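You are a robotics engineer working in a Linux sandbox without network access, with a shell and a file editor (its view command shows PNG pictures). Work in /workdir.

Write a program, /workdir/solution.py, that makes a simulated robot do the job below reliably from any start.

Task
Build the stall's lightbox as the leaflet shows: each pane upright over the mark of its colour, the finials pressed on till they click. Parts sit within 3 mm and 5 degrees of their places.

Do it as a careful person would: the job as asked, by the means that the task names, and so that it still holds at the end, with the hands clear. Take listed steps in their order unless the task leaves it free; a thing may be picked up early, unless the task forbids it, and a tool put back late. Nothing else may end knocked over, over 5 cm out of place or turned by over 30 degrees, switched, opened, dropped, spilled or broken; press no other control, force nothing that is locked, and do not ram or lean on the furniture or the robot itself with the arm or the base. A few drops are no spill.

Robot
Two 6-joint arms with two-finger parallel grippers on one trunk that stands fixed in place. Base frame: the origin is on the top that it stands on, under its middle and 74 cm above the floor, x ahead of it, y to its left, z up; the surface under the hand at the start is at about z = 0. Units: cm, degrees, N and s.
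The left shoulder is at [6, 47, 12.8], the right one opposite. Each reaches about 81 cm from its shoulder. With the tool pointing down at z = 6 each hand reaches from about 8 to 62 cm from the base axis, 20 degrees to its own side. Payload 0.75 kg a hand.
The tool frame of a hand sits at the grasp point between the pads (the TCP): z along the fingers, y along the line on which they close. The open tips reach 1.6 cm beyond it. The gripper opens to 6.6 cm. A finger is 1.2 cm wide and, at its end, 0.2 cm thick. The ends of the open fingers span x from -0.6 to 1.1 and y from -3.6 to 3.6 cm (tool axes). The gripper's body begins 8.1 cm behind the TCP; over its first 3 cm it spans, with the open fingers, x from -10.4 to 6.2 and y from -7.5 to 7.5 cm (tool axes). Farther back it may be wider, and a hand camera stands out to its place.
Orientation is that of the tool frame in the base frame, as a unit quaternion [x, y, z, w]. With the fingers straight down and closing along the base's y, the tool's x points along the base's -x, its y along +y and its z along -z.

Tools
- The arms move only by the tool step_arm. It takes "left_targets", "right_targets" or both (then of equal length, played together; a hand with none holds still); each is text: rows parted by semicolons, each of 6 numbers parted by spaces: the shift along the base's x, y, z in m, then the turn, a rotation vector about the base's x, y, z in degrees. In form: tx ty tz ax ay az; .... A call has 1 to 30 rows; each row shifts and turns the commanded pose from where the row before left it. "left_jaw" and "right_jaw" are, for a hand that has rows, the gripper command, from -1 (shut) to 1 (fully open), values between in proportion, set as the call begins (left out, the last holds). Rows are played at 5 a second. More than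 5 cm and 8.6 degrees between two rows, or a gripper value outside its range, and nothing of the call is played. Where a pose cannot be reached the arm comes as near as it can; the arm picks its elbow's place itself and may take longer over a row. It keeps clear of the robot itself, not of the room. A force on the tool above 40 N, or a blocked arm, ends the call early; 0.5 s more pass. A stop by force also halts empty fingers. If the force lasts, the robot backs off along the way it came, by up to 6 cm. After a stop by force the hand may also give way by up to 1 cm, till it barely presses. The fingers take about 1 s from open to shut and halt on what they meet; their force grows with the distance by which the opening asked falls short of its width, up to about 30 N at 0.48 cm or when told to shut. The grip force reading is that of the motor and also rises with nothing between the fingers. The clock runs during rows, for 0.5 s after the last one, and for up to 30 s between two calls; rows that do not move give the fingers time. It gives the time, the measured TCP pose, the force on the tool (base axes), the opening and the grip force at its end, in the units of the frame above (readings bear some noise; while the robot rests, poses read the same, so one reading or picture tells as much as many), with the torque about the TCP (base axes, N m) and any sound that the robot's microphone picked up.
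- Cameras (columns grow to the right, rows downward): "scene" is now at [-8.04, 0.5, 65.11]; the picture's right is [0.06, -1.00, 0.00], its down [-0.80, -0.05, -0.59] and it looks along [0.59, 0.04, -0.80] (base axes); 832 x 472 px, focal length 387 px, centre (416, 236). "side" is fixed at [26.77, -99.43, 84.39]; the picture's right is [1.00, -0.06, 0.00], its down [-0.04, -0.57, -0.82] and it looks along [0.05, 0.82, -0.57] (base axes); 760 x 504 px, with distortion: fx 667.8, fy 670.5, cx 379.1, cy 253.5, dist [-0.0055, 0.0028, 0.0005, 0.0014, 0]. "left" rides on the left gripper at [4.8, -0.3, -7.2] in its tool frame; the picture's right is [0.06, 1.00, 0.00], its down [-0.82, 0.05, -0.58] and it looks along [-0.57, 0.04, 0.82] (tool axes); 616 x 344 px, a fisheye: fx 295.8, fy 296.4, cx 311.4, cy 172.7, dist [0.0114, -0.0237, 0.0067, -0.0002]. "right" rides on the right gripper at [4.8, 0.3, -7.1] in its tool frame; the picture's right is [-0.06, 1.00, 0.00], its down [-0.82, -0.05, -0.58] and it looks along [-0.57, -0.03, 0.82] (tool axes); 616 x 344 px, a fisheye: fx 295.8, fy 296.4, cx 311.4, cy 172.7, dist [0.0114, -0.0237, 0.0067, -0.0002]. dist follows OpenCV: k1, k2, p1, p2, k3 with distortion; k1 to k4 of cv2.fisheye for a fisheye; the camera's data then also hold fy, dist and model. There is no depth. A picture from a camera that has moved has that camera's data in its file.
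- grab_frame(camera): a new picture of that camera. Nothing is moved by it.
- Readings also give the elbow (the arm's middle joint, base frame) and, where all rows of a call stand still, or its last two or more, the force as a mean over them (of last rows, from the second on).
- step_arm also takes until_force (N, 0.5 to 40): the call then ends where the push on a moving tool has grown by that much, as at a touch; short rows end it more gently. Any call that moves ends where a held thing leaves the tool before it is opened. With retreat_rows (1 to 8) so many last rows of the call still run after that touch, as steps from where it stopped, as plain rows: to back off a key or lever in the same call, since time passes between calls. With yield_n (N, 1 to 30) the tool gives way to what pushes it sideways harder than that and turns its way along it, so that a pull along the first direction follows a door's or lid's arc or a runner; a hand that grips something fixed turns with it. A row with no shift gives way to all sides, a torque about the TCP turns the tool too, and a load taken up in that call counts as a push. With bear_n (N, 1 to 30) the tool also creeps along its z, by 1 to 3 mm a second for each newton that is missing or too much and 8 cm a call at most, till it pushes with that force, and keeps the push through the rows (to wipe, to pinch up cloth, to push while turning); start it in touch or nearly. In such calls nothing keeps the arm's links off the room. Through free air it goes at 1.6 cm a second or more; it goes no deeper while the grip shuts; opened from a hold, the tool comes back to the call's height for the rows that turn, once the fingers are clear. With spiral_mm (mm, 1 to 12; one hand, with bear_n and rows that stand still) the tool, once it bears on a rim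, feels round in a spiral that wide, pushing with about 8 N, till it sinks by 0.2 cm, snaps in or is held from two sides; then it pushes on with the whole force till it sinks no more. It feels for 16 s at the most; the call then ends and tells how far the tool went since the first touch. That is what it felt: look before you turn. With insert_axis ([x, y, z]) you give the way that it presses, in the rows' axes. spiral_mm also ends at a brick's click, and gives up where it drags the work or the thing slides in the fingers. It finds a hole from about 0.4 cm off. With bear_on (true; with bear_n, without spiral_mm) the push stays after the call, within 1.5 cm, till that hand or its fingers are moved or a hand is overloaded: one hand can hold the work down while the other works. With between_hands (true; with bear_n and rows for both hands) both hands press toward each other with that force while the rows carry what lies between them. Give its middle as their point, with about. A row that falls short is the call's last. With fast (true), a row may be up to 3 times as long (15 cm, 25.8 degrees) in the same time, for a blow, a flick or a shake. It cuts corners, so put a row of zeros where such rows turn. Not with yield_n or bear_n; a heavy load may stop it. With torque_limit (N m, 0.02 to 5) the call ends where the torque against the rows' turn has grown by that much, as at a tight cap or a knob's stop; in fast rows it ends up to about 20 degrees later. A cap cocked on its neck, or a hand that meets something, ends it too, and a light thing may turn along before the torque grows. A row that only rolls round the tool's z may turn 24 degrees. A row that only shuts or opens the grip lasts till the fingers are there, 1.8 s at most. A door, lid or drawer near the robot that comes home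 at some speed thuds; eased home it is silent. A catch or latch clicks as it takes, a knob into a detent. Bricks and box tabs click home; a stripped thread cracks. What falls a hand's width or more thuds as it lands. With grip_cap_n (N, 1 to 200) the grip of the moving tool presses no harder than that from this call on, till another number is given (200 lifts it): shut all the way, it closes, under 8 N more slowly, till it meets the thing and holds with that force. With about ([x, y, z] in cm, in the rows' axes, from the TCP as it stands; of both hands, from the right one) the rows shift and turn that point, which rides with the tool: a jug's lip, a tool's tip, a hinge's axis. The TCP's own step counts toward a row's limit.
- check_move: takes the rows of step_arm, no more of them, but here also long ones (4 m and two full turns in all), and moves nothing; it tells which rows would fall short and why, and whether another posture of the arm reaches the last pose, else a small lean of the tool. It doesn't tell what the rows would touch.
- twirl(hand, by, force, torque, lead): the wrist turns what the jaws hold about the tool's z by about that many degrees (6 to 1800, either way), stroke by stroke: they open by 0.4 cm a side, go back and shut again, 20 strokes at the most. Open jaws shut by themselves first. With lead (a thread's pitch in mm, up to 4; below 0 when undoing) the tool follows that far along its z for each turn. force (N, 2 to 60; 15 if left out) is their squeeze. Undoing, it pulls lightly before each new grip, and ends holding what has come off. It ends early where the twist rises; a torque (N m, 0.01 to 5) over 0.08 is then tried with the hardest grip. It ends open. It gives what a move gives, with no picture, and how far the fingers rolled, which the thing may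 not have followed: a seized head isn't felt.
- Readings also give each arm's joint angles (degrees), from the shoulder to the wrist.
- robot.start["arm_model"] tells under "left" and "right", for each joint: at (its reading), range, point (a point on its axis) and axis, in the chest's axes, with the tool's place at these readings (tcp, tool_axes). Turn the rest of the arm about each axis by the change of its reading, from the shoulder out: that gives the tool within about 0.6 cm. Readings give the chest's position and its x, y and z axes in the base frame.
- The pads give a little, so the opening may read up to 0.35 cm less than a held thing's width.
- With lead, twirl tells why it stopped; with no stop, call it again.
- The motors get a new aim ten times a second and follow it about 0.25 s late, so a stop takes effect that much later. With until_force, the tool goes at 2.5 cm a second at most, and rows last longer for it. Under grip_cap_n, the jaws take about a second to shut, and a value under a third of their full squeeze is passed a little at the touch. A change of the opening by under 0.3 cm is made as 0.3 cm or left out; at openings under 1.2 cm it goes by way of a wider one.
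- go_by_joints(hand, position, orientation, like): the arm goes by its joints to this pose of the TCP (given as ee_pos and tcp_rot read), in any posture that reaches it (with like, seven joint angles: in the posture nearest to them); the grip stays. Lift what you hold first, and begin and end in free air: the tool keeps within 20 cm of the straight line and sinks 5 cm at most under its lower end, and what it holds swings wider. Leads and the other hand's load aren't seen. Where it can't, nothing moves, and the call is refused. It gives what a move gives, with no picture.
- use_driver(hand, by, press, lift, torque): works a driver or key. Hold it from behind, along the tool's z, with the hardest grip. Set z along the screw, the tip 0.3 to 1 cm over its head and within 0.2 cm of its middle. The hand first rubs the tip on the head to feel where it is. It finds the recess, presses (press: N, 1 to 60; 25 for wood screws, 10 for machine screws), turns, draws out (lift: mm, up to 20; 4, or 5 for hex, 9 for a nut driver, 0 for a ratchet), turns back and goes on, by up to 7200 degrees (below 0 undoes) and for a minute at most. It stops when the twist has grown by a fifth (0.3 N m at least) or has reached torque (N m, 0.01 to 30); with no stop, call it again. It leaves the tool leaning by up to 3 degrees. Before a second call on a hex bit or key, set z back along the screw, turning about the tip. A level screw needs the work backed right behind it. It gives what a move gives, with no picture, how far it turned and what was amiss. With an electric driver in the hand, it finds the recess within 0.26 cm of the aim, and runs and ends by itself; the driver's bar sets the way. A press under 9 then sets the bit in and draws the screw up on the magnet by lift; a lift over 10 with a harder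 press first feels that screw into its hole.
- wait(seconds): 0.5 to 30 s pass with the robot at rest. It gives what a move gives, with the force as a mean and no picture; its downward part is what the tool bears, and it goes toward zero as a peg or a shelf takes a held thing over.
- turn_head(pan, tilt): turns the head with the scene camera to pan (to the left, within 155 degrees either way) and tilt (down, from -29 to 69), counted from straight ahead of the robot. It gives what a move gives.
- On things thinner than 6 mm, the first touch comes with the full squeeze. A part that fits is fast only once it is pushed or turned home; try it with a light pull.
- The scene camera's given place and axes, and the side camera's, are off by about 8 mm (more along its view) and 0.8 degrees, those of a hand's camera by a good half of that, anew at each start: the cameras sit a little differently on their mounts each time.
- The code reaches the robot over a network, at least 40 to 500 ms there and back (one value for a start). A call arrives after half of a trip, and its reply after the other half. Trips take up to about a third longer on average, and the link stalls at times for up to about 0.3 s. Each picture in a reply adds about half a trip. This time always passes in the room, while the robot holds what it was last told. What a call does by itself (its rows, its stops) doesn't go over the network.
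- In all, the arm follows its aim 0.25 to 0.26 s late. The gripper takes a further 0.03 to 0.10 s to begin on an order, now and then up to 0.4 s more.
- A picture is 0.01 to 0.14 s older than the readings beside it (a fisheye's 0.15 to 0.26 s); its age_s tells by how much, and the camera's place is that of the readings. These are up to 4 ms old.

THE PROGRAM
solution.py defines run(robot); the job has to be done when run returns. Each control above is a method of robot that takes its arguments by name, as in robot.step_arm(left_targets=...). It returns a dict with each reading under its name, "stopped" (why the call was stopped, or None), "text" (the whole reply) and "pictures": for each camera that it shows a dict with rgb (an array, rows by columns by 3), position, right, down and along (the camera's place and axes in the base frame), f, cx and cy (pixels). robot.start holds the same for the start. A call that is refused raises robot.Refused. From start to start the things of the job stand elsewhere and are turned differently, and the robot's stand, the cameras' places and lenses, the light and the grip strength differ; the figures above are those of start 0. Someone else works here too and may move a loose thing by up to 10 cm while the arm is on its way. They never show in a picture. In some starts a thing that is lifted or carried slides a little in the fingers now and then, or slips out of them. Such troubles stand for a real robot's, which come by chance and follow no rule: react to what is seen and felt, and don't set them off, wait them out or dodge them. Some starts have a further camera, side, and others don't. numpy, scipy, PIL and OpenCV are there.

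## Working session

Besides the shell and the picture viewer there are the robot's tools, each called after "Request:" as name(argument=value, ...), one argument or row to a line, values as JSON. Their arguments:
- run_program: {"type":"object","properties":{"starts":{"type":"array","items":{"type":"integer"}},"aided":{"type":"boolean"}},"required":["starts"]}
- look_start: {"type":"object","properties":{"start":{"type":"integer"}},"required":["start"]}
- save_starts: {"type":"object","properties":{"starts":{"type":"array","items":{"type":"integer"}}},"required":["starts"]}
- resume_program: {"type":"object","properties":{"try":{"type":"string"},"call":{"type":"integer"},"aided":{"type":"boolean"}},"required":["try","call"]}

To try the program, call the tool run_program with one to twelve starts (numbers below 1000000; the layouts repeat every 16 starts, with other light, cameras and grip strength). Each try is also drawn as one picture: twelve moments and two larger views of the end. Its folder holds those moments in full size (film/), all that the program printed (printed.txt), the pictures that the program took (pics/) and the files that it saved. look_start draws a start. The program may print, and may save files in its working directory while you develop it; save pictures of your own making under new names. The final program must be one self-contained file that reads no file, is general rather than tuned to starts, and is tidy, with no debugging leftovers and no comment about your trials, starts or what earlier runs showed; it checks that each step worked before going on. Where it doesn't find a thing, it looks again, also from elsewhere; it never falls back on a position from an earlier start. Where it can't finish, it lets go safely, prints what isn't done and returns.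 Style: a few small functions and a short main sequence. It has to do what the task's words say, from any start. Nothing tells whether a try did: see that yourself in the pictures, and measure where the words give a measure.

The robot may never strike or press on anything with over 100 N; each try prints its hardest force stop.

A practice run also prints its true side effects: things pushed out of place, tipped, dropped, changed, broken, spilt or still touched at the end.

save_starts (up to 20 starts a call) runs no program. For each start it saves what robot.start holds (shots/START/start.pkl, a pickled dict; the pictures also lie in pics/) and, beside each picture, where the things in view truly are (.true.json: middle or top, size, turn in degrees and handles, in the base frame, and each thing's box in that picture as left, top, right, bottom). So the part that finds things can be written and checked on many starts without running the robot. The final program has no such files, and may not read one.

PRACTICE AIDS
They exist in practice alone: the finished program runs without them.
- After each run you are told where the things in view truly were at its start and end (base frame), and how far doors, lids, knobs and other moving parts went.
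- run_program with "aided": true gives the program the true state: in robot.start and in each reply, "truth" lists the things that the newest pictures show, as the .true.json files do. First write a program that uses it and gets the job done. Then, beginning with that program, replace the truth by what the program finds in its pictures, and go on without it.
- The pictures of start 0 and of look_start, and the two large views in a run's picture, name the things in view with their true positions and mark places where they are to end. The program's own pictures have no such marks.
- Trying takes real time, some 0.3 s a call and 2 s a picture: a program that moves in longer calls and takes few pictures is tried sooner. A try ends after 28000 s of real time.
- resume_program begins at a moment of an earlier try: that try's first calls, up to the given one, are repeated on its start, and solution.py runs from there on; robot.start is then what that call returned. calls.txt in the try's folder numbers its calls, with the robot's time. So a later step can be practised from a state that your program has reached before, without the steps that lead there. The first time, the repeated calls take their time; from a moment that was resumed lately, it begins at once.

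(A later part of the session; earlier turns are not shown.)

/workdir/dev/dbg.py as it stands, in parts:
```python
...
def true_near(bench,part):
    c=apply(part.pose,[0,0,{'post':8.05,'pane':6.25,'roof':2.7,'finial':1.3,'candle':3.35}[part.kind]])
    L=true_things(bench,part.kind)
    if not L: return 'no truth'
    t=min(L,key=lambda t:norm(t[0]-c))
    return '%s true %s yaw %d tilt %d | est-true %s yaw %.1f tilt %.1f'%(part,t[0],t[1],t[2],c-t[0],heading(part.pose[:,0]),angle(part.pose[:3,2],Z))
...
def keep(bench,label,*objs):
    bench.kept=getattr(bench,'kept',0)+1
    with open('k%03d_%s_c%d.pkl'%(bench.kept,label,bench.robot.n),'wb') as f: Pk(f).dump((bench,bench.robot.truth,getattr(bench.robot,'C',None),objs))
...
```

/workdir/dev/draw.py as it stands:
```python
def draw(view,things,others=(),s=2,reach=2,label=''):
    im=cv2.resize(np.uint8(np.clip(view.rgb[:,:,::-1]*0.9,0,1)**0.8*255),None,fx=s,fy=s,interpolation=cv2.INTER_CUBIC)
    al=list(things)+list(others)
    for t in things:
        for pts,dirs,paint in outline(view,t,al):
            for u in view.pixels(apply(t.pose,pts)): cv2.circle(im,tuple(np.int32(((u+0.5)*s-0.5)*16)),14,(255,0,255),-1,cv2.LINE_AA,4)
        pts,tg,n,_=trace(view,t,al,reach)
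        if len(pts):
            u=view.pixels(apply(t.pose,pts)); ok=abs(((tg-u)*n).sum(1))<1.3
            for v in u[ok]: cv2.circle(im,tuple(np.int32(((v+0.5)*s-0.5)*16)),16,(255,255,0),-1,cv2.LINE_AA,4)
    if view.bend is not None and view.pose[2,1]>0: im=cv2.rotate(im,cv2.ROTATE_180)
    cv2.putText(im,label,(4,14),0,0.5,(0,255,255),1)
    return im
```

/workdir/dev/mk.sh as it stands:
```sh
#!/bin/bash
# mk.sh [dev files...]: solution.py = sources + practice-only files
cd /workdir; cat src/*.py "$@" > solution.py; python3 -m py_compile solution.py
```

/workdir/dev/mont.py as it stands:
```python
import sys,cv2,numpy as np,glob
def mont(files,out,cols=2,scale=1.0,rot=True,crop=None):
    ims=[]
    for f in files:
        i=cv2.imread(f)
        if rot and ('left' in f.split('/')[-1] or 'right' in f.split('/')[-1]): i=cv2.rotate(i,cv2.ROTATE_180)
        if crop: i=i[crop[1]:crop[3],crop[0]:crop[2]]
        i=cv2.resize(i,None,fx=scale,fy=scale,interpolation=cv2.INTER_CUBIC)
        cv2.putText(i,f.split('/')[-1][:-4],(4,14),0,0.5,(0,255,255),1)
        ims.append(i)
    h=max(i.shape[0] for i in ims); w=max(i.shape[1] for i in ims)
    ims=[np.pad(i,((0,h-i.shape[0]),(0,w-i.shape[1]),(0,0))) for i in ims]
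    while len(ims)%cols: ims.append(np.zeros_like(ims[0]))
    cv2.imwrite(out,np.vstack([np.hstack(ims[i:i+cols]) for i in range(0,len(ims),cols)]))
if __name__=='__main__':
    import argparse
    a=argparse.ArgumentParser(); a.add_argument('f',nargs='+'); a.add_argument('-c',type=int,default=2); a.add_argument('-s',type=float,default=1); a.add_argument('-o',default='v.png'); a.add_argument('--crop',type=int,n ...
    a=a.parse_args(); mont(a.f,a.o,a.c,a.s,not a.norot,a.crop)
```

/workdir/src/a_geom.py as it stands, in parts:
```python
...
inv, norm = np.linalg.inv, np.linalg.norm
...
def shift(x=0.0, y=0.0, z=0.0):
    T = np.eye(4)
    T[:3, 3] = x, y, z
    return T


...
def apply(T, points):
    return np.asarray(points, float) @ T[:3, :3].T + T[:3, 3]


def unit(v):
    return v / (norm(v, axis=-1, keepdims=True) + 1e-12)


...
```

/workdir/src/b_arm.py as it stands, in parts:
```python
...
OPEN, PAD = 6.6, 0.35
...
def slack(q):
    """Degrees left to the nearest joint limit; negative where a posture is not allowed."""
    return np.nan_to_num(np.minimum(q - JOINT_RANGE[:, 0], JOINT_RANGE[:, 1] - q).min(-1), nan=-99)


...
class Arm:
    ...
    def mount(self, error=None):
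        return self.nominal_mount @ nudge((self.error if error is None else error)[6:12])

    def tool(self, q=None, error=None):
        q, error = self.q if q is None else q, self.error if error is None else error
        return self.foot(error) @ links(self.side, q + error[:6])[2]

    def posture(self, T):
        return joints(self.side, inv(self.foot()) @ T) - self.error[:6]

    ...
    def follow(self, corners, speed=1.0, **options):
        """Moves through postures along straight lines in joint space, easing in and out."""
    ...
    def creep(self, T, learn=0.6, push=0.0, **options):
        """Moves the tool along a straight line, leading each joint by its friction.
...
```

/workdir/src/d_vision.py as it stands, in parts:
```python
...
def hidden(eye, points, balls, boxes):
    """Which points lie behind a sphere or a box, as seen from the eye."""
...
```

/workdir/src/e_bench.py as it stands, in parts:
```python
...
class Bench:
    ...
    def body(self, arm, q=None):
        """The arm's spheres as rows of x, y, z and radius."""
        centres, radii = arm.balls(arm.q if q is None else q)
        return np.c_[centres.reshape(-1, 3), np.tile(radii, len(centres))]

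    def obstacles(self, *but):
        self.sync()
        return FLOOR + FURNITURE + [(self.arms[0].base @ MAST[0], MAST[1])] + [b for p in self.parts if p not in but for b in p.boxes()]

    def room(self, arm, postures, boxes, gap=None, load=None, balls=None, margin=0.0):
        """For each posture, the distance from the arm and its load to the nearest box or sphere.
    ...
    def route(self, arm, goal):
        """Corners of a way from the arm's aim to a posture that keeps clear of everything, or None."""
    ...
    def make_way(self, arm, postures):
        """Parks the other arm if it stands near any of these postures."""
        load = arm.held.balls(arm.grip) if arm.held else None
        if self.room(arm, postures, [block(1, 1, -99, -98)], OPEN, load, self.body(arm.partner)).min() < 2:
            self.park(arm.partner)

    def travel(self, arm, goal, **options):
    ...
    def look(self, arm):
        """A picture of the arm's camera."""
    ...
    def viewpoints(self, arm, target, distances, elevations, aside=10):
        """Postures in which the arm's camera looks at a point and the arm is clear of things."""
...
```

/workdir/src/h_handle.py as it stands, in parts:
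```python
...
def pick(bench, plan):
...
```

```bash
cd /workdir; cut -c1-200 runs/014_start0/printed.txt | sed -n 1,105p
```

```text
JOB 5 pane orange right cost 2.2 z 11.3 tilt +30 az -0 early 0 t=0
 [30] #196 pick orange pane true [ -1.8 -32.5   7.1] yaw -90 tilt 2 | est-true [0.31 0.3  0.01] yaw 0.2 tilt 0.5 fit 0.89/78 moved [-0.07 -0.05  0.01  0.4  -0.23  0.18]
 [31] #207 measure_load orange pane true [-0.3 -5.7 23.9] yaw 179 tilt 3 | est-true [ 0.24  0.22 -0.03] yaw -90.6 tilt 1.7 fit 0.74/159 moved [ 0.05  0.43 -0.12  2.5   0.19 -0.  ]
 [32] #210 measure_load orange pane true [-0.4 -5.7 23.1] yaw -179 tilt 3 | est-true [ 0.2   0.19 -0.01] yaw -88.0 tilt 1.1 fit 0.68/139 moved [-0.06 -0.09  0.04 -0.76  0.24  0.2 ]
 [33] #217 measure_load orange pane true [-0.3 -5.9 22.8] yaw -180 tilt 1 | est-true [0.26 0.17 0.  ] yaw -89.5 tilt 2.1 fit 0.72/151 moved [-0.02  0.12 -0.02  1.12 -0.23 -0.29]
 [34] #225 measure_load orange pane true [-0.2 -5.6 22.7] yaw -179 tilt 2 | est-true [0.12 0.06 0.05] yaw -88.5 tilt 1.2 fit 0.67/137 moved [-0.1  -0.38 -0.01 -2.05  0.4   0.06]
 [35] #233 measure_load orange pane true [-0.1 -5.8 22.8] yaw -179 tilt 0 | est-true [0.17 0.26 0.01] yaw -89.2 tilt 2.8 fit 0.65/145 moved [ 0.05  0.34  0.04  1.81 -0.12 -0.04]
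 [36] #241 measure_load orange pane true [-0.1 -5.8 22.8] yaw -179 tilt 2 | est-true [ 0.22  0.15 -0.  ] yaw -88.9 tilt 0.6 fit 0.69/139 moved [-0.05 -0.09 -0.01 -0.53  0.26  0.21]
 [37] #249 measure_load orange pane true [-0.3 -6.  22.8] yaw -180 tilt 1 | est-true [ 0.11  0.05 -0.02] yaw -89.2 tilt 0.9 fit 0.67/135 moved [-0.11 -0.32 -0.03 -1.54  0.22 -0.27]
 [38] #257 measure_load orange pane true [-0.1 -5.8 22.8] yaw -179 tilt 0 | est-true [ 0.08 -0.05 -0.02] yaw -89.5 tilt 0.4 fit 0.70/140 moved [-0.05 -0.13  0.   -0.45  0.06 -0.2 ]
 [39] #265 measure_load orange pane true [-0.2 -5.5 22.1] yaw -179 tilt 0 | est-true [ 0.06 -0.05 -0.05] yaw -89.2 tilt 0.3 fit 0.72/141 moved [-0.02  0.08  0.02  0.29 -0.13  0.11]
   #265 z 15.80 off [-0.12 -0.08  0.21 -0.17  0.79] true [-0.2 -5.5 22.1] yaw -179 tilt 0 | posts [-5.6 -5.5 10.3] -3 [ 5.5 -5.5 10.3] 88 | F [ 1.9  4.5 -0.1] gap 0.30
   #266 z 14.67 off [-0.16 -0.05 -0.07  0.1   0.34] true [-0.2 -5.5 20.9] yaw -180 tilt 0 | posts [-5.6 -5.5 10.3] -3 [ 5.5 -5.5 10.3] 89 | F [0.2 0.5 1. ] gap 0.30
   #267 z 13.78 off [-0.13 -0.04  0.07  0.    0.1 ] true [-0.1 -5.5 20. ] yaw 180 tilt 0 | posts [-5.5 -5.5 10.3] -3 [ 5.5 -5.5 10.3] 89 | F [2.7 4.7 1.9] gap 0.30
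   #268 z 12.25 off [-0.18 -0.06 -0.05  0.12 -0.15] true [-0.2 -5.5 18.5] yaw 180 tilt 1 | posts [-5.6 -5.5 10.3] -3 [ 5.5 -5.5 10.3] 90 | F [1.6 3.5 1.2] gap 0.30
   #269 z 11.45 off [-0.15 -0.07 -0.19  0.23 -0.17] true [-0.2 -5.5 17.7] yaw 180 tilt 1 | posts [-5.6 -5.5 10.3] -2 [ 5.5 -5.5 10.3] 90 | F [1.3 4.2 0.2] gap 0.30
   #270 z 11.01 off [-0.2  -0.22 -0.18  0.33  0.22] true [-0.2 -5.6 17.2] yaw -180 tilt 1 | posts [-5.6 -5.6 10.3] -2 [ 5.5 -5.6 10.3] 90 | F [1.9 3.6 0. ] gap 0.30
   #271 z 9.73 off [-0.25 -0.16 -0.1   0.57  0.19] true [-0.2 -5.6 16. ] yaw -180 tilt 1 | posts [-5.7 -5.5 10.3] 0 [ 5.5 -5.5 10.3] 90 | F [-0.2  1.   0.8] gap 0.30
   #272 z 8.66 off [-0.25 -0.09 -0.13  0.2   0.03] true [-0.3 -5.5 14.9] yaw -180 tilt 0 | posts [-5.8 -5.5 10.3] 0 [ 5.5 -5.5 10.3] 90 | F [1.4 0.9 1.5] gap 0.30
   #273 z 7.54 off [-0.1  -0.19 -0.2   0.28  0.21] true [-0.1 -5.6 13.8] yaw -180 tilt 0 | posts [-5.6 -5.6 10.3] 0 [ 5.5 -5.5 10.3] 90 | F [0.3 1.9 0.3] gap 0.30
   #274 z 6.45 off [-0.18 -0.15  0.02  0.14 -0.  ] true [-0.2 -5.6 12.7] yaw 180 tilt 0 | posts [-5.8 -5.5 10.3] 0 [ 5.5 -5.6 10.3] 90 | F [ 0.3  2.3 -0.1] gap 0.30
   #275 z 6.05 off [-0.16 -0.16  0.08  0.13  0.19] true [-0.2 -5.6 12.3] yaw -180 tilt 0 | posts [-5.8 -5.6 10.3] 0 [ 5.5 -5.5 10.3] 90 | F [-0.1 -0.1  0.7] gap 0.30
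   #276 z 5.02 off [-0.15 -0.11  0.17  0.1   0.08] true [-0.2 -5.5 11.3] yaw -180 tilt 0 | posts [-5.9 -5.5 10.3] 0 [ 5.5 -5.5 10.3] 90 | F [-0.6 -0.1  0.2] gap 0.30
   #277 z 3.83 off [-0.01  0.01  0.29 -0.05 -0.14] true [-0.1 -5.5 10.1] yaw 180 tilt 0 | posts [-5.5 -5.5 10.3] 0 [ 5.5 -5.5 10.3] 90 | F [-0.6  0.6  3.7] gap 0.30
 [40] #282 fit_part orange pane true [-0.1 -5.4 10.1] yaw 180 tilt 0 | est-true [ 0.07  0.01 -0.05] yaw -90.1 tilt 0.4 fit 0.89/86 moved [ 0.    0.1  -0.1   0.34 -0.24 -0.14]
orange pane seen True [ 0.    0.1  -0.1   0.34 -0.24 -0.14]
JOB 6 pane green right cost 2.1 z 11.6 tilt -30 az 90 early 0 t=503
 [41] #284 pick green pane true [  9.7 -32.5   7.1] yaw -90 tilt 2 | est-true [0.66 0.08 0.01] yaw -0.2 tilt 3.1 fit 0.99/76 moved [ 0.59  0.08  0.02 -0.06 -3.07 -0.18]
 [42] #296 measure_load green pane true [-5.3 -0.3 24. ] yaw -90 tilt 1 | est-true [0.11 0.05 0.08] yaw 0.2 tilt 1.5 fit 0.83/167 moved [-0.01  0.16  0.    0.03  0.32 -0.48]
 [43] #299 measure_load green pane true [-5.8  0.  23. ] yaw -90 tilt 0 | est-true [ 0.12 -0.06 -0.03] yaw -0.3 tilt 0.2 fit 0.86/185 moved [-0.03 -0.08 -0.04  0.2  -0.17  0.34]
 [44] #303 measure_load green pane true [-5.6  0.2 22. ] yaw -90 tilt 0 | est-true [ 0.1  -0.03  0.01] yaw -0.1 tilt 0.2 fit 0.92/195 moved [ 0.05  0.01  0.03 -0.17 -0.14 -0.21]
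   #303 z 15.76 off [-0.04  0.15 -0.15 -0.16 -0.12] true [-5.6  0.2 22. ] yaw -90 tilt 0 | posts [-5.5  5.6 10.3] -90 [-5.5 -5.5 10.3] 1 | F [2.8 4.6 1.5] gap 0.30
   #304 z 14.60 off [-0.07  0.02 -0.27 -0.25  0.16] true [-5.6  0.  20.8] yaw -90 tilt 0 | posts [-5.5  5.5 10.3] -90 [-5.5 -5.5 10.3] 1 | F [2.2 3.7 1.3] gap 0.30
   #305 z 13.66 off [-0.03  0.   -0.29 -0.34 -0.11] true [-5.6  0.  19.9] yaw -90 tilt 0 | posts [-5.5  5.5 10.3] -90 [-5.5 -5.5 10.3] 1 | F [2.1 4.2 0.7] gap 0.30
   #306 z 12.74 off [-0.14  0.09 -0.   -0.2   0.2 ] true [-5.7  0.1 19. ] yaw -90 tilt 0 | posts [-5.6  5.5 10.3] -90 [-5.5 -5.5 10.3] 1 | F [2.4 4.  0.8] gap 0.30
   #307 z 11.76 off [-0.11 -0.09 -0.08 -0.08  0.01] true [-5.6 -0.1 18. ] yaw -90 tilt 0 | posts [-5.6  5.5 10.3] -90 [-5.5 -5.5 10.3] 1 | F [2.4 3.6 0.9] gap 0.30
   #308 z 10.84 off [-0.1  -0.06 -0.07  0.09 -0.07] true [-5.6 -0.1 17.1] yaw -90 tilt 0 | posts [-5.5  5.5 10.3] -90 [-5.5 -5.5 10.3] 1 | F [0.7 0.7 0. ] gap 0.30
   #309 z 9.63 off [-0.12 -0.06 -0.12  0.01  0.42] true [-5.6 -0.1 15.9] yaw -90 tilt 0 | posts [-5.6  5.5 10.3] -90 [-5.5 -5.5 10.3] 1 | F [0.4 1.3 0.2] gap 0.30
   #310 z 8.60 off [-0.08 -0.15 -0.28  0.01  0.29] true [-5.6 -0.1 14.9] yaw -90 tilt 0 | posts [-5.6  5.5 10.3] -90 [-5.5 -5.6 10.3] 1 | F [1.  2.2 0.1] gap 0.30
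   #311 z 7.57 off [-0.03 -0.14 -0.13 -0.09 -0.06] true [-5.6 -0.1 13.8] yaw -90 tilt 0 | posts [-5.5  5.5 10.3] -90 [-5.5 -5.6 10.3] 1 | F [0.6 1.1 0.5] gap 0.30
   #312 z 6.68 off [ 0.03 -0.09  0.05 -0.16  0.06] true [-5.5 -0.1 12.9] yaw -90 tilt 0 | posts [-5.5  5.5 10.3] -90 [-5.5 -5.5 10.3] 1 | F [0.6 1.2 0.6] gap 0.30
   #313 z 6.18 off [-0.09 -0.04  0.13  0.07  0.06] true [-5.6 -0.1 12.4] yaw -90 tilt 0 | posts [-5.6  5.5 10.3] -90 [-5.5 -5.5 10.3] 1 | F [0.3 0.6 0.8] gap 0.30
   #314 z 4.96 off [-0.06 -0.03  0.24  0.07  0.17] true [-5.6 -0.1 11.2] yaw -90 tilt 0 | posts [-5.6  5.5 10.3] -90 [-5.5 -5.5 10.3] 1 | F [1.2 0.1 1.1] gap 0.30
   #315 z 3.81 off [ 0.02  0.17  0.56 -0.11  0.05] true [-5.6  0.  10.1] yaw -90 tilt 0 | posts [-5.5  5.5 10.3] -90 [-5.5 -5.5 10.3] 1 | F [1.1 0.6 6.3] gap 0.30
 [45] #320 fit_part green pane true [-5.5  0.1 10.1] yaw -90 tilt 0 | est-true [ 0.19 -0.02 -0.04] yaw -0.1 tilt 1.4 fit 0.92/113 moved [ 0.27 -0.   -0.09 -0.7  -1.22 -0.06]
green pane seen True [ 0.27 -0.   -0.09 -0.7  -1.22 -0.06]
JOB 7 pane yellow right cost 3.5 z 11.2 tilt +40 az 90 early 1 t=575
 [46] #323 pick yellow pane true [ -1.8 -19.    7.1] yaw -90 tilt 2 | est-true [0.22 0.24 0.  ] yaw 0.3 tilt 0.3 fit 0.83/74 moved [0.   0.07 0.   0.23 0.2  0.31]
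 [47] #333 measure_load yellow pane true [ 5.7 -0.6 23.5] yaw -91 tilt 2 | est-true [-0.14  0.22 -0.08] yaw 0.2 tilt 2.9 fit 0.77/161 moved [-0.45  0.14 -0.21  0.65  2.72  0.54]
 [48] #336 measure_load yellow pane true [ 5.7  0.1 23. ] yaw -91 tilt 2 | est-true [-0.08  0.27 -0.06] yaw 0.3 tilt 1.1 fit 0.71/135 moved [ 0.16 -0.03  0.04 -0.59 -1.06 -0.05]
 [49] #343 measure_load yellow pane true [ 5.6 -0.1 22.8] yaw -91 tilt 2 | est-true [-0.13  0.32  0.  ] yaw 0.4 tilt 1.4 fit 0.72/149 moved [-0.2   0.07  0.03  0.29  1.32  0.27]
 [50] #351 measure_load yellow pane true [ 5.6 -0.2 22.8] yaw -92 tilt 3 | est-true [-0.11  0.36 -0.04] yaw -1.0 tilt 1.7 fit 0.71/137 moved [ 0.2  -0.04 -0.02 -0.24 -1.33 -0.03]
 [51] #359 measure_load yellow pane true [ 5.7 -0.2 22.7] yaw -92 tilt 2 | est-true [ 0.11  0.3  -0.08] yaw -1.0 tilt 1.2 fit 0.70/130 moved [ 0.22 -0.08 -0.04 -0.13 -0.94 -0.38]
 [52] #366 measure_load yellow pane true [ 5.8  0.1 22.8] yaw -92 tilt 1 | est-true [-0.1   0.27 -0.06] yaw -1.2 tilt 2.1 fit 0.73/157 moved [-0.34  0.15  0.02  0.84  1.84  0.16]
 [53] #374 measure_load yellow pane true [ 5.7 -0.1 22.7] yaw -92 tilt 3 | est-true [-0.08  0.31  0.01] yaw -0.9 tilt 1.4 fit 0.70/135 moved [ 0.16 -0.13  0.04 -0.69 -1.07  0.02]
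 [54] #382 measure_load yellow pane true [ 5.8 -0.1 22.7] yaw -92 tilt 2 | est-true [-0.18  0.33 -0.01] yaw -1.3 tilt 1.8 fit 0.74/161 moved [-0.24  0.1  -0.04  0.74  1.25 -0.03]
 [55] #390 measure_load yellow pane true [ 5.8  0.1 22.8] yaw -92 tilt 3 | est-true [-0.13  0.32 -0.06] yaw -1.0 tilt 1.0 fit 0.77/147 moved [ 0.12 -0.03  0.04 -0.27 -0.62  0.09]
 [56] #398 measure_load yellow pane true [ 5.7  0.  22.8] yaw -91 tilt 2 | est-true [ 0.01  0.25 -0.04] yaw -0.5 tilt 1.0 fit 0.71/137 moved [ 0.15 -0.07  0.01 -0.4  -0.65 -0.12]
 [57] #406 measure_load yellow pane true [ 5.7  0.1 22.8] yaw -91 tilt 2 | est-true [-0.23  0.33  0.02] yaw -0.2 tilt 2.0 fit 0.77/158 moved [-0.34  0.1   0.03  0.77  1.23  0.21]
 [58] #414 measure_load yellow pane true [ 5.7 -0.2 21.3] yaw -93 tilt 3 | est-true [-0.09  0.21  0.03] yaw -2.5 tilt 1.3 fit 0.77/149 moved [ 0.06 -0.08 -0.01 -0.09  0.35 -0.53]
   #414 z 15.08 off [ 0.04 -0.07 -0.77  1.09 -2.53] true [ 5.7 -0.2 21.3] yaw -93 tilt 3 | posts [ 5.6 -5.7 10.3] 90 [ 5.5  5.5 10.3] 179 | F [3.3 5.1 2. ] gap 0.30
   #415 z 14.18 off [-0.24 -0.22 -0.36  0.83 -0.12] true [ 5.5 -0.4 20.4] yaw -91 tilt 2 | posts [ 5.5 -5.8 10.3] 89 [ 5.5  5.5 10.3] 179 | F [4.9 4.4 1.3] gap 0.30
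   #416 z 13.36 off [-0.36 -0.23 -0.5   0.61 -0.02] true [ 5.3 -0.4 19.6] yaw -91 tilt 3 | posts [ 5.5 -5.8 10.3] 90 [ 5.5  5.5 10.3] 179 | F [4.  3.4 0.9] gap 0.30
   #417 z 12.32 off [-0.25 -0.16 -0.24  0.42 -0.28] true [ 5.3 -0.4 18.6] yaw -91 tilt 3 | posts [ 5.5 -5.8 10.3] 90 [ 5.5  5.5 10.3] 179 | F [3.  4.  1.1] gap 0.30
   #418 z 11.12 off [-0.26 -0.22 -0.48  0.7  -0.42] true [ 5.4 -0.4 17.4] yaw -91 tilt 3 | posts [ 5.5 -5.9 10.3] 90 [ 5.5  5.5 10.3] 179 | F [1.8 2.6 0.9] gap 0.30
   #419 z 10.25 off [-0.27 -0.24 -0.54  0.53 -0.27] true [ 5.3 -0.4 16.5] yaw -91 tilt 3 | posts [ 5.4 -6.  10.3] 90 [ 5.5  5.5 10.3] 179 | F [2.4 4.4 1.5] gap 0.30
   #420 z 9.29 off [-0.18 -0.23 -0.53  0.6  -0.55] true [ 5.4 -0.4 15.6] yaw -91 tilt 2 | posts [ 5.5 -6.  10.3] 90 [ 5.5  5.5 10.3] 179 | F [1.5 3.9 1. ] gap 0.30
   #421 z 8.27 off [-0.18 -0.12 -0.26  0.33 -0.19] true [ 5.4 -0.3 14.5] yaw -91 tilt 2 | posts [ 5.4 -5.9 10.3] 90 [ 5.5  5.6 10.3] 179 | F [2.6 3.6 1.5] gap 0.30
   #422 z 7.83 off [-0.21 -0.11 -0.16  0.38 -0.14] true [ 5.4 -0.3 14.1] yaw -91 tilt 2 | posts [ 5.4 -6.  10.3] 90 [ 5.5  5.6 10.3] 179 | F [0.5 2.3 0.9] gap 0.30
   #423 z 6.89 off [-0.16 -0.04  0.03  0.15 -0.09] true [ 5.3 -0.2 13.1] yaw -91 tilt 2 | posts [ 5.4 -6.  10.3] 90 [ 5.5  5.6 10.3] 178 | F [0.9 1.8 0.4] gap 0.30
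   #424 z 5.92 off [-0.13  0.03  0.17 -0.09 -0.5 ] true [ 5.4 -0.2 12.2] yaw -91 tilt 2 | posts [ 5.4 -5.9 10.3] 90 [ 5.5  5.8 10.3] -180 | F [0.6 1.3 1.4] gap 0.30
   #425 z 5.27 off [-0.12  0.07  0.44 -0.16 -0.17] true [ 5.3 -0.2 11.5] yaw -91 tilt 2 | posts [ 5.4 -6.  10.3] 90 [ 5.5  6.  10.3] -180 | F [-0.6  0.8  3.9] gap 0.30
 [59] #430 fit_part yellow pane true [ 5.4 -0.2 11.5] yaw -90 tilt 2 | est-true [-0.27  0.26 -0.99] yaw -0.6 tilt 0.7 fit 0.91/117 moved [-0.4   0.06  0.36  0.03  0.7  -0.65]
yellow pane seen True [-0.4   0.06  0.36  0.03  0.7  -0.65]
JOB 8 pane pink right cost 5.8 z 11.7 tilt -80 az -0 early 3 t=729
 [60] #433 pick pink pane true [  9.7 -19.    7.1] yaw -90 tilt 2 | est-true [ 0.28 -0.26  0.02] yaw 0.3 tilt 1.9 fit 0.67/33 moved [-0.29 -0.18  0.02 -1.07  1.51  0.36]
 [61] #444 measure_load pink pane true [ 0.6  5.1 23.4] yaw -179 tilt 2 | est-true [ 0.07  0.01 -0.03] yaw -89.2 tilt 1.9 fit 0.84/139 moved [ 0.53 -0.11 -0.05 -0.11 -0.95 -0.11]
 [62] #447 measure_load pink pane true [ 0.   6.3 23.3] yaw -175 tilt 1 | est-true [ 0.08 -0.09 -0.06] yaw -85.3 tilt 0.4 fit 0.88/158 moved [ 0.03 -0.06  0.03 -0.06 -0.02 -0.29]
 [63] #454 measure_load pink pane true [ 0.   5.7 22.8] yaw -175 tilt 1 | est-true [ 0.11 -0.05 -0.01] yaw -85.5 tilt 0.7 fit 0.88/165 moved [-0.03  0.01  0.08  0.19  0.08  0.19]
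 [64] #461 measure_load pink pane true [ 0.1  5.8 22.7] yaw -176 tilt 2 | est-true [ 0.13 -0.07  0.04] yaw -86.1 tilt 1.3 fit 0.87/164 moved [ 0.02  0.02 -0.    0.12  0.12  0.06]
 [65] #469 measure_load pink pane true [ 0.2  5.7 22.7] yaw -176 tilt 1 | est-true [ 0.07 -0.1   0.02] yaw -86.2 tilt 1.2 fit 0.88/164 moved [-0.    0.01 -0.04  0.07 -0.35 -0.08]
 [66] #477 measure_load pink pane true [ 0.3  5.9 22.8] yaw -177 tilt 1 | est-true [ 0.09 -0.14 -0.02] yaw -87.1 tilt 0.7 fit 0.87/160 moved [ 0.02 -0.02  0.02 -0.14  0.01 -0.18]
 [67] #485 measure_load pink pane true [ 0.1  5.7 22.7] yaw -176 tilt 1 | est-true [ 0.09 -0.13  0.05] yaw -86.5 tilt 1.1 fit 0.87/163 moved [ 0.   -0.02  0.02  0.1   0.04  0.19]
 [68] #492 measure_load pink pane true [ 0.4  5.6 22.8] yaw -177 tilt 1 | est-true [-0.01 -0.09 -0.07] yaw -87.2 tilt 1.2 fit 0.86/158 moved [ 0.01  0.01 -0.04  0.04 -0.35 -0.14]
 [69] #500 measure_load pink pane true [ 0.3  5.9 22.7] yaw -177 tilt 1 | est-true [-0.04 -0.14  0.02] yaw -86.9 tilt 1.3 fit 0.87/161 moved [ 0.01  0.    0.02  0.12 -0.2  -0.03]
 [70] #508 measure_load pink pane true [ 0.4  5.6 22.7] yaw -176 tilt 2 | est-true [-0.01 -0.09  0.07] yaw -86.6 tilt 1.6 fit 0.88/161 moved [-0.03  0.02  0.04 -0.01 -0.05  0.14]
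 [71] #514 measure_load pink pane true [ 0.6  5.9 22.8] yaw -176 tilt 1 | est-true [ 0.05 -0.14  0.05] yaw -86.6 tilt 0.8 fit 0.86/152 moved [ 0.02  0.03 -0.02  0.05  0.08  0.02]
 [72] #522 measure_load pink pane true [ 0.2  5.9 22. ] yaw -176 tilt 0 | est-true [ 0.11 -0.08  0.03] yaw -86.5 tilt 0.2 fit 0.85/154 moved [ 0.07 -0.05 -0.02 -0.18  0.15 -0.14]
   #522 z 15.78 off [ 0.29  0.35 -0.18  0.13  3.54] true [ 0.2  5.9 22. ] yaw -176 tilt 0 | posts [ 5.9  6.  10.3] -180 [-5.5  5.5 10.3] -90 | F [0.8 2.8 0. ] gap 0.30
   #523 z 14.80 off [-0.19 -0.08 -0.17  0.07  0.27] true [-0.3  5.5 21. ] yaw -179 tilt 0 | posts [ 5.9  6.  10.3] -180 [-5.6  5.5 10.3] -90 | F [ 0.5 -4.6 -0.7] gap 0.30
   #524 z 13.76 off [-0.02 -0.04 -0.14 -0.04 -0.24] true [-0.1  5.5 20. ] yaw -180 tilt 1 | posts [ 5.9  6.1 10.3] -180 [-5.5  5.5 10.3] -90 | F [-0.1  0.1  0.3] gap 0.30
   #525 z 12.65 off [ 0.01 -0.01 -0.17 -0.16  0.01] true [-0.1  5.6 18.9] yaw -180 tilt 1 | posts [ 5.9  6.1 10.3] -180 [-5.5  5.5 10.3] -90 | F [1.  5.5 0. ] gap 0.30
   #526 z 11.93 off [ 0.04 -0.03  0.22 -0.28 -0.22] true [-0.1  5.5 18.2] yaw -180 tilt 1 | posts [ 5.9  6.1 10.3] -180 [-5.5  5.5 10.3] -90 | F [0.4 1.1 0.3] gap 0.30
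   #527 z 10.67 off [ 0.01  0.09  0.   -0.16 -0.07] true [-0.1  5.6 16.9] yaw -180 tilt 1 | posts [ 5.9  6.1 10.3] -180 [-5.5  5.5 10.3] -90 | F [-0.4  2.5 -0.1] gap 0.30
   #528 z 10.04 off [ 0.04  0.11  0.5  -0.21 -0.07] true [-0.1  5.6 16.3] yaw -180 tilt 1 | posts [ 5.9  6.1 10.3] -180 [-5.5  5.5 10.3] -90 | F [0.  2.9 0.5] gap 0.30
   #529 z 8.85 off [ 0.    0.19  0.13 -0.08  0.12] true [-0.1  5.7 15.1] yaw -180 tilt 0 | posts [ 5.9  6.1 10.3] -180 [-5.5  5.6 10.3] -89 | F [0.8 0.2 1.1] gap 0.30
   #530 z 7.79 off [-0.07  0.06  0.14  0.11  0.16] true [-0.2  5.6 14. ] yaw -180 tilt 0 | posts [ 5.9  6.1 10.3] -180 [-5.6  5.5 10.3] -89 | F [-0.4  0.3  0.5] gap 0.30
   #531 z 7.12 off [-0.07 -0.11 -0.1  -0.09  0.18] true [-0.2  5.5 13.4] yaw -180 tilt 1 | posts [ 6.   6.1 10.3] -180 [-5.6  5.5 10.3] -91 | F [-0.8  2.   0.7] gap 0.30
 [73] #536 fit_part pink pane true [-0.3  5.5 11.5] yaw 179 tilt 1 | est-true [ 0.01 -0.15 -1.35] yaw -90.3 tilt 0.1 fit 0.28/27 moved [-0.28 -0.1  -0.    0.04 -0.11 -0.34]
pink pane seen False [-0.28 -0.1  -0.    0.04 -0.11 -0.34]
JOB 9 roof None left cost 1.5 z 5.1 tilt -20 az -30 early 0 t=888
 [74] #538 pick roof true [-4.4 31.   3.5] yaw 78 tilt 0 | est-true [ 0.07 -0.39  0.07] yaw 77.5 tilt 0.2 fit 0.93/126 moved [-0.14  0.02  0.07  0.2   0.13 -0.45]
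 [75] #548 measure_load roof true [-0.2  0.1 21.9] yaw 180 tilt 1 | est-true [-0.29 -0.21 -0.09] yaw -179.7 tilt 0.3 fit 0.77/206 moved [-0.6  -0.15 -0.18 -0.91 -0.66  0.7 ]
 [76] #551 measure_load roof true [ 0.8  0.4 21.8] yaw 179 tilt 1 | est-true [-0.2  -0.23 -0.08] yaw 179.8 tilt 0.2 fit 0.69/200 moved [ 0.1  -0.01 -0.04  0.12 -0.04  0.05]
 [77] #557 measure_load roof true [ 0.6  0.4 21.1] yaw 179 tilt 0 | est-true [-0.17 -0.33 -0.28] yaw 179.7 tilt 0.9 fit 0.68/183 moved [ 0.05  0.02 -0.14  0.26 -0.21  0.3 ]
```

View /workdir/runs/014_start0/film.png

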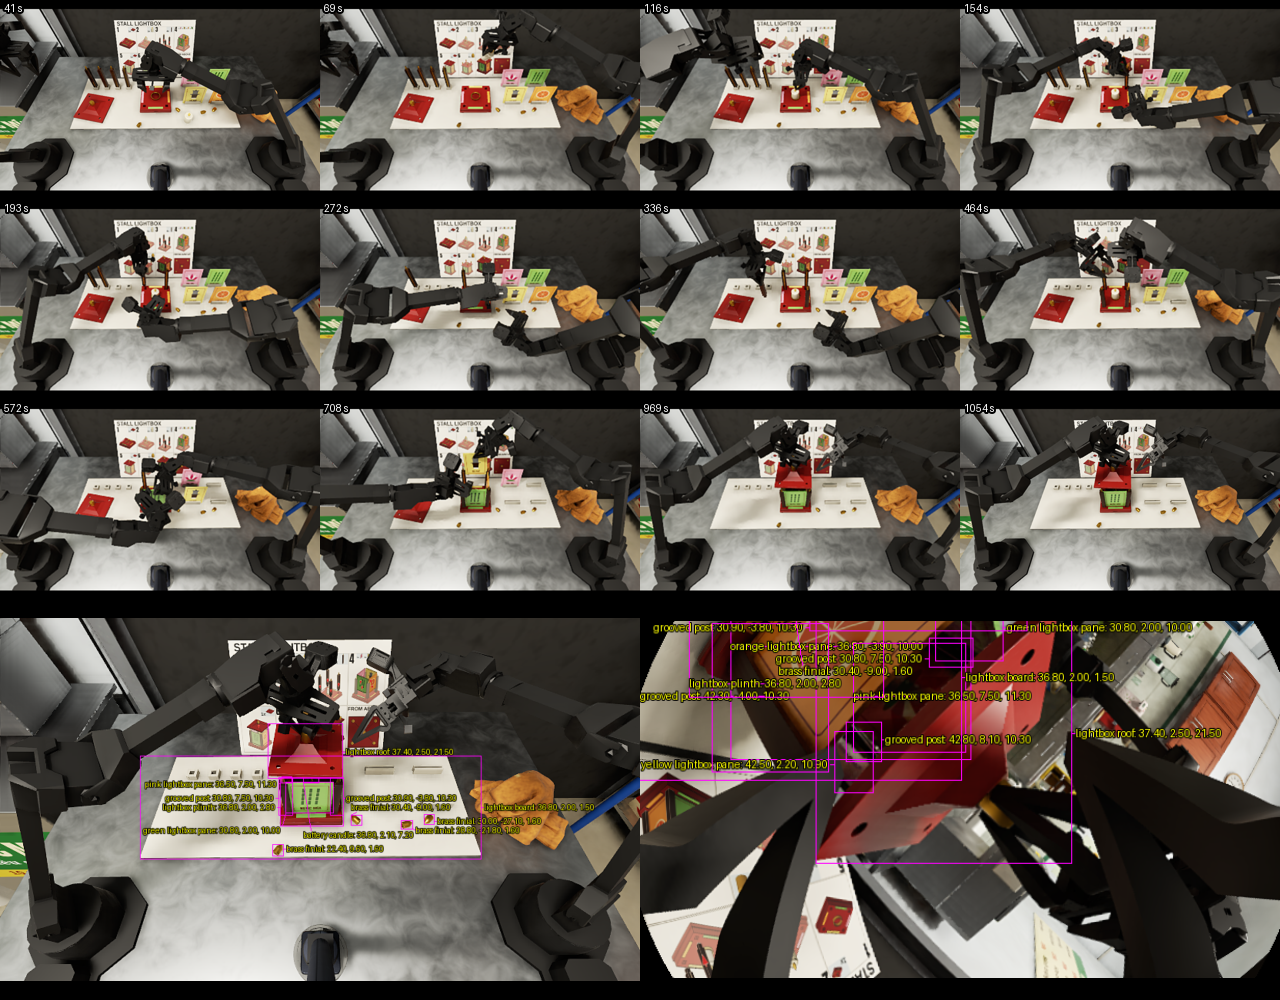

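```bash
cd /workdir; python3 dev/mont.py runs/014_start0/s0{44,57,58}_pane.jpg -c 1
```

```text
(no output)
```

View /workdir/v.png

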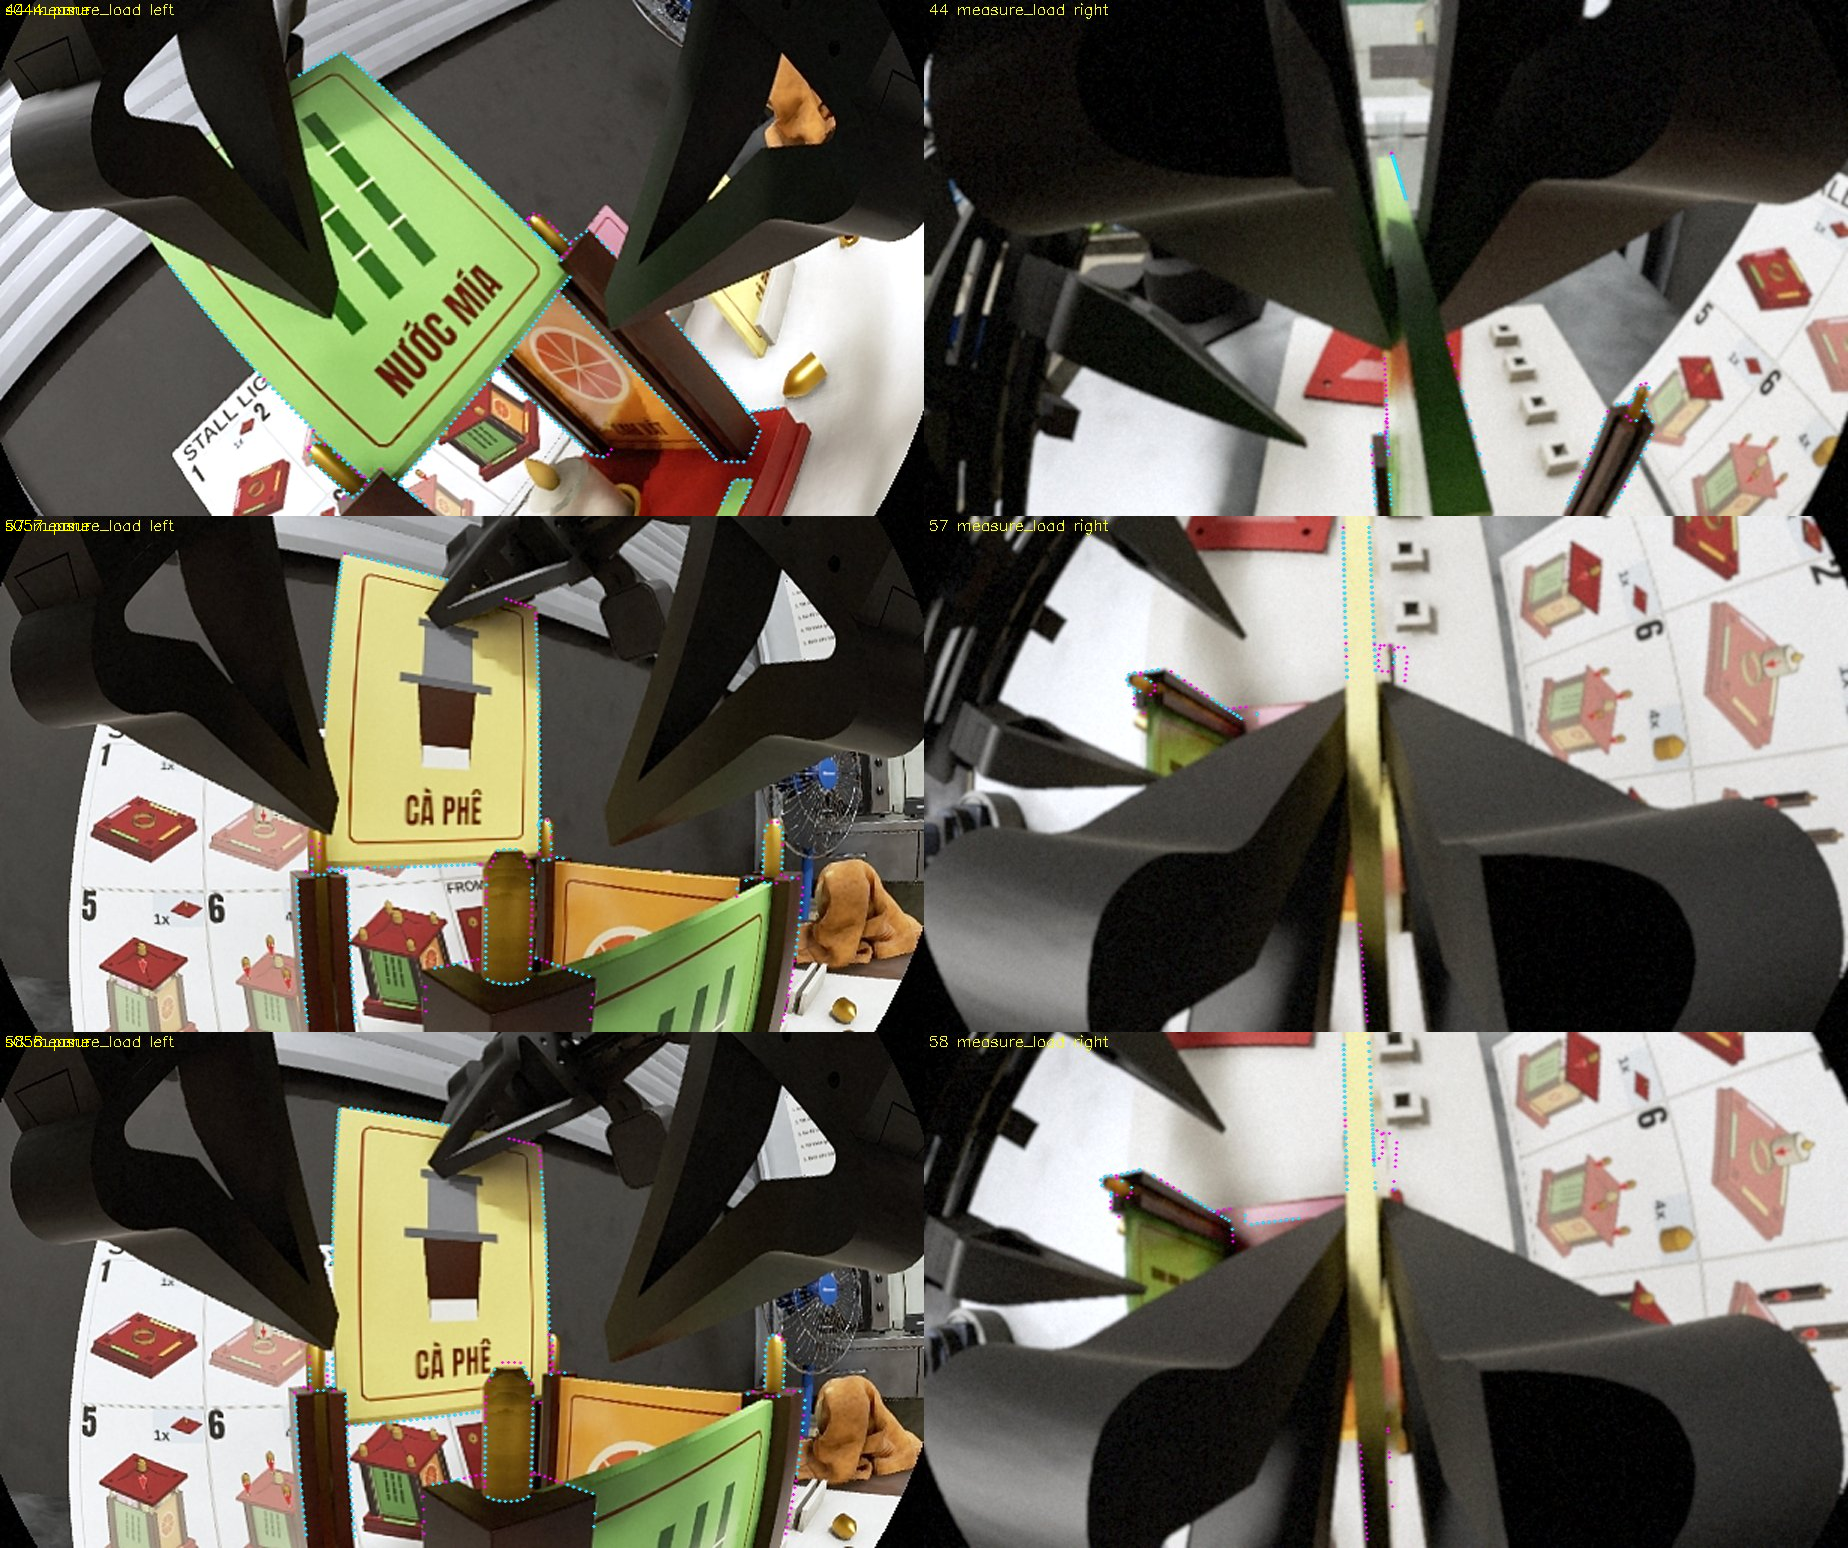

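```bash
cd /workdir; ls runs/014_start0/k*; cat > dev/e9.py <<'E'
RESUME='/workdir/runs/014_start0/KFILE'
def tour(bench,plan,n=10):
    arm, free = plan.arm, plan.arm.partner
    target=apply(plan.goal,[0,0,plan.place.entry+1.5])
    q = bench.viewpoints(free, target, (16, 21, 27), (0,12,25,38,50))
    q = q[bench.room(free, q, bench.obstacles(), OPEN, balls=bench.body(arm)) > 1]
    eyes=(free.tool(q) @ free.mount())[:, :3, 3]
    ok=np.array([not hidden(e,target[None],bench.body(arm),[]).any() for e in eyes]); q,eyes=q[ok],eyes[ok]
    rays=unit(target-eyes); been=[]; views=[bench.look(arm)]; print(len(q),'candidates')
    for i in range(n):
        far=np.min([np.degrees(np.arccos(np.clip(rays@r,-1,1))) for r in been],axis=0) if been else np.zeros(len(q))
        for k in np.argsort(-far+10/slack(q)+np.abs(q-free.aim).max(1)/60)[:5]:
            way=bench.route(free,q[k])
            if way is not None:
                free.follow(way,opening=OPEN); been.append(rays[k]); views.append(bench.look(free)); print(eyes[k],true_near(bench,plan.part)); break
    for v in views: v.rgb=np.float16(v.rgb)
    keep(bench,'tour_'+plan.part.kind,views,plan.part,plan.goal)
def fit_part(bench,plan):
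    arm, part, place = plan.arm, plan.part, plan.place
    pick(bench, plan)
    over = arm.posture(shift(z=place.entry + (2.8 if part.kind=='pane' else 1.5)) @ plan.goal @ inv(arm.grip))
    bench.make_way(arm, np.array([over, arm.posture(plan.goal @ inv(arm.grip))]))
    bench.travel(arm, over); arm.creep(arm.tool(over))
    tour(bench,plan)
    raise SystemExit
E
sed "s/KFILE/$(cd runs/014_start0; ls k*job7*)/" dev/e9.py > /tmp/e9.py; dev/mk.sh dev/draw.py dev/dbg.py dev/e7.py /tmp/e9.py
```

```text
runs/014_start0/k008_job5_c193.pkl
runs/014_start0/k009_job6_c282.pkl
runs/014_start0/k010_job7_c320.pkl
runs/014_start0/k011_job8_c430.pkl
runs/014_start0/k012_job9_c536.pkl
```

Request:
resume_program(
  try="014_start0",
  call=320,
  aided=true,
)

```text
start 0: the program crashed; ended at 596 s after 9 calls; force stops 0; side effects: sl pane yellow is still touched; picture: runs/015_start0/film.png
truly, at the start (base frame, cm): green lightbox pane middle [46.5, -30.5, 7.1], turned -90.0 degrees; orange lightbox pane middle [35.0, -30.5, 7.1], turned -90.0 degrees; yellow lightbox pane middle [35.0, -17.0, 7.1], turned -90.0 degrees; pink lightbox pane middle [46.5, -17.0, 7.1], turned -90.0 degrees; grooved post middle [45.3, 35.0, 9.0], turned -180.0 degrees; grooved post middle [45.3, 29.0, 9.0], turned 90.0 degrees; grooved post middle [45.3, 23.0, 9.0], turned -180.0 degrees; grooved post middle [45.3, 17.0, 9.0], turned 90.0 degrees; battery candle middle [24.9, -13.4, 4.2], turned -102.0 degrees; lightbox roof middle [32.4, 33.0, 3.5], turned 78.0 degrees; brass finial middle [30.4, -8.9, 1.6], turned 132.0 degrees; brass finial middle [22.4, 9.6, 1.6], turned 58.0 degrees; brass finial middle [28.8, -21.8, 1.6], turned 16.0 degrees; brass finial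 middle [30.0, -27.1, 1.6], turned -136.0 degrees; lightbox plinth middle [36.8, 2.0, 2.8], turned -90.0 degrees; lightbox board middle [36.8, 2.0, 1.5], turned -90.0 degrees
truly, at the end (base frame, cm): green lightbox pane middle [31.3, 2.1, 10.1], turned -90.0 degrees; orange lightbox pane middle [36.8, -3.4, 10.1], turned -180.0 degrees; yellow lightbox pane middle [34.9, -17.1, 10.5], turned -90.0 degrees; pink lightbox pane middle [46.5, -17.0, 7.1], turned -90.0 degrees; grooved post middle [31.3, 7.5, 10.3], turned -90.0 degrees; grooved post middle [31.3, -3.5, 10.3], turned 1.0 degrees; grooved post middle [42.3, -3.5, 10.3], turned 89.0 degrees; grooved post middle [42.3, 7.5, 10.3], turned 178.0 degrees; battery candle middle [36.8, 2.1, 7.2], turned -31.0 degrees; lightbox roof middle [32.4, 33.0, 3.5], turned 78.0 degrees; brass finial middle [30.4, -8.9, 1.6], turned 132.0 degrees; brass finial middle [22.4, 9.6, 1.6], turned 58.0 degrees; brass finial middle [28.8, -21.8, 1.6], turned 16.0 degrees; brass finial middle [30.0, -27.1, 1.6], turned -136.0 degrees; lightbox plinth middle [36.8, 2.0, 2.8], turned -90.0 degrees; lightbox board middle [36.8, 2.0, 1.5], turned -90.0 degrees
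JOB 7 pane yellow right cost 3.5 z 11.2 tilt +40 az 90 early 1 t=0
 [46] #323 pick yellow pane true [ -1.8 -19.    7.1] yaw -90 tilt 2 | est-true [0.18 0.26 0.04] yaw 0.3 tilt 0.4 fit 0.79/71 moved [-0.06  0.06  0.04  0.04  0.39  0.33]
Traceback (most recent call last):
  File "solution.py", line 1214, in run
    fit_part(bench,p)
    ~~~~~~~~^^^^^^^^^
  File "solution.py", line 1238, in fit_part
    bench.travel(arm, over); arm.creep(arm.tool(over))
    ~~~~~~~~~~~~^^^^^^^^^^^
  File "solution.py", line 728, in travel
    way = self.route(arm, goal)
  File "solution.py", line 701, in route
    if free(*ends):
       ~~~~^^^^^^^
  File "solution.py", line 691, in free
    way = np.linspace(a, b, int((np.abs(b - a) * [1, 1, 1, 0.4, 0.4, 0.25]).sum() / 3) + 3)
                            ~~~^^^^^^^^^^^^^^^^^^^^^^^^^^^^^^^^^^^^^^^^^^^^^^^^^^^^^^^
ValueError: cannot convert float NaN to integer
```

```bash
cd /workdir; sed "s/KFILE/k012_job9_c536.pkl/" dev/e9.py > /tmp/e9.py; dev/mk.sh dev/draw.py dev/dbg.py dev/e7.py /tmp/e9.py
```

```text
(no output)
```

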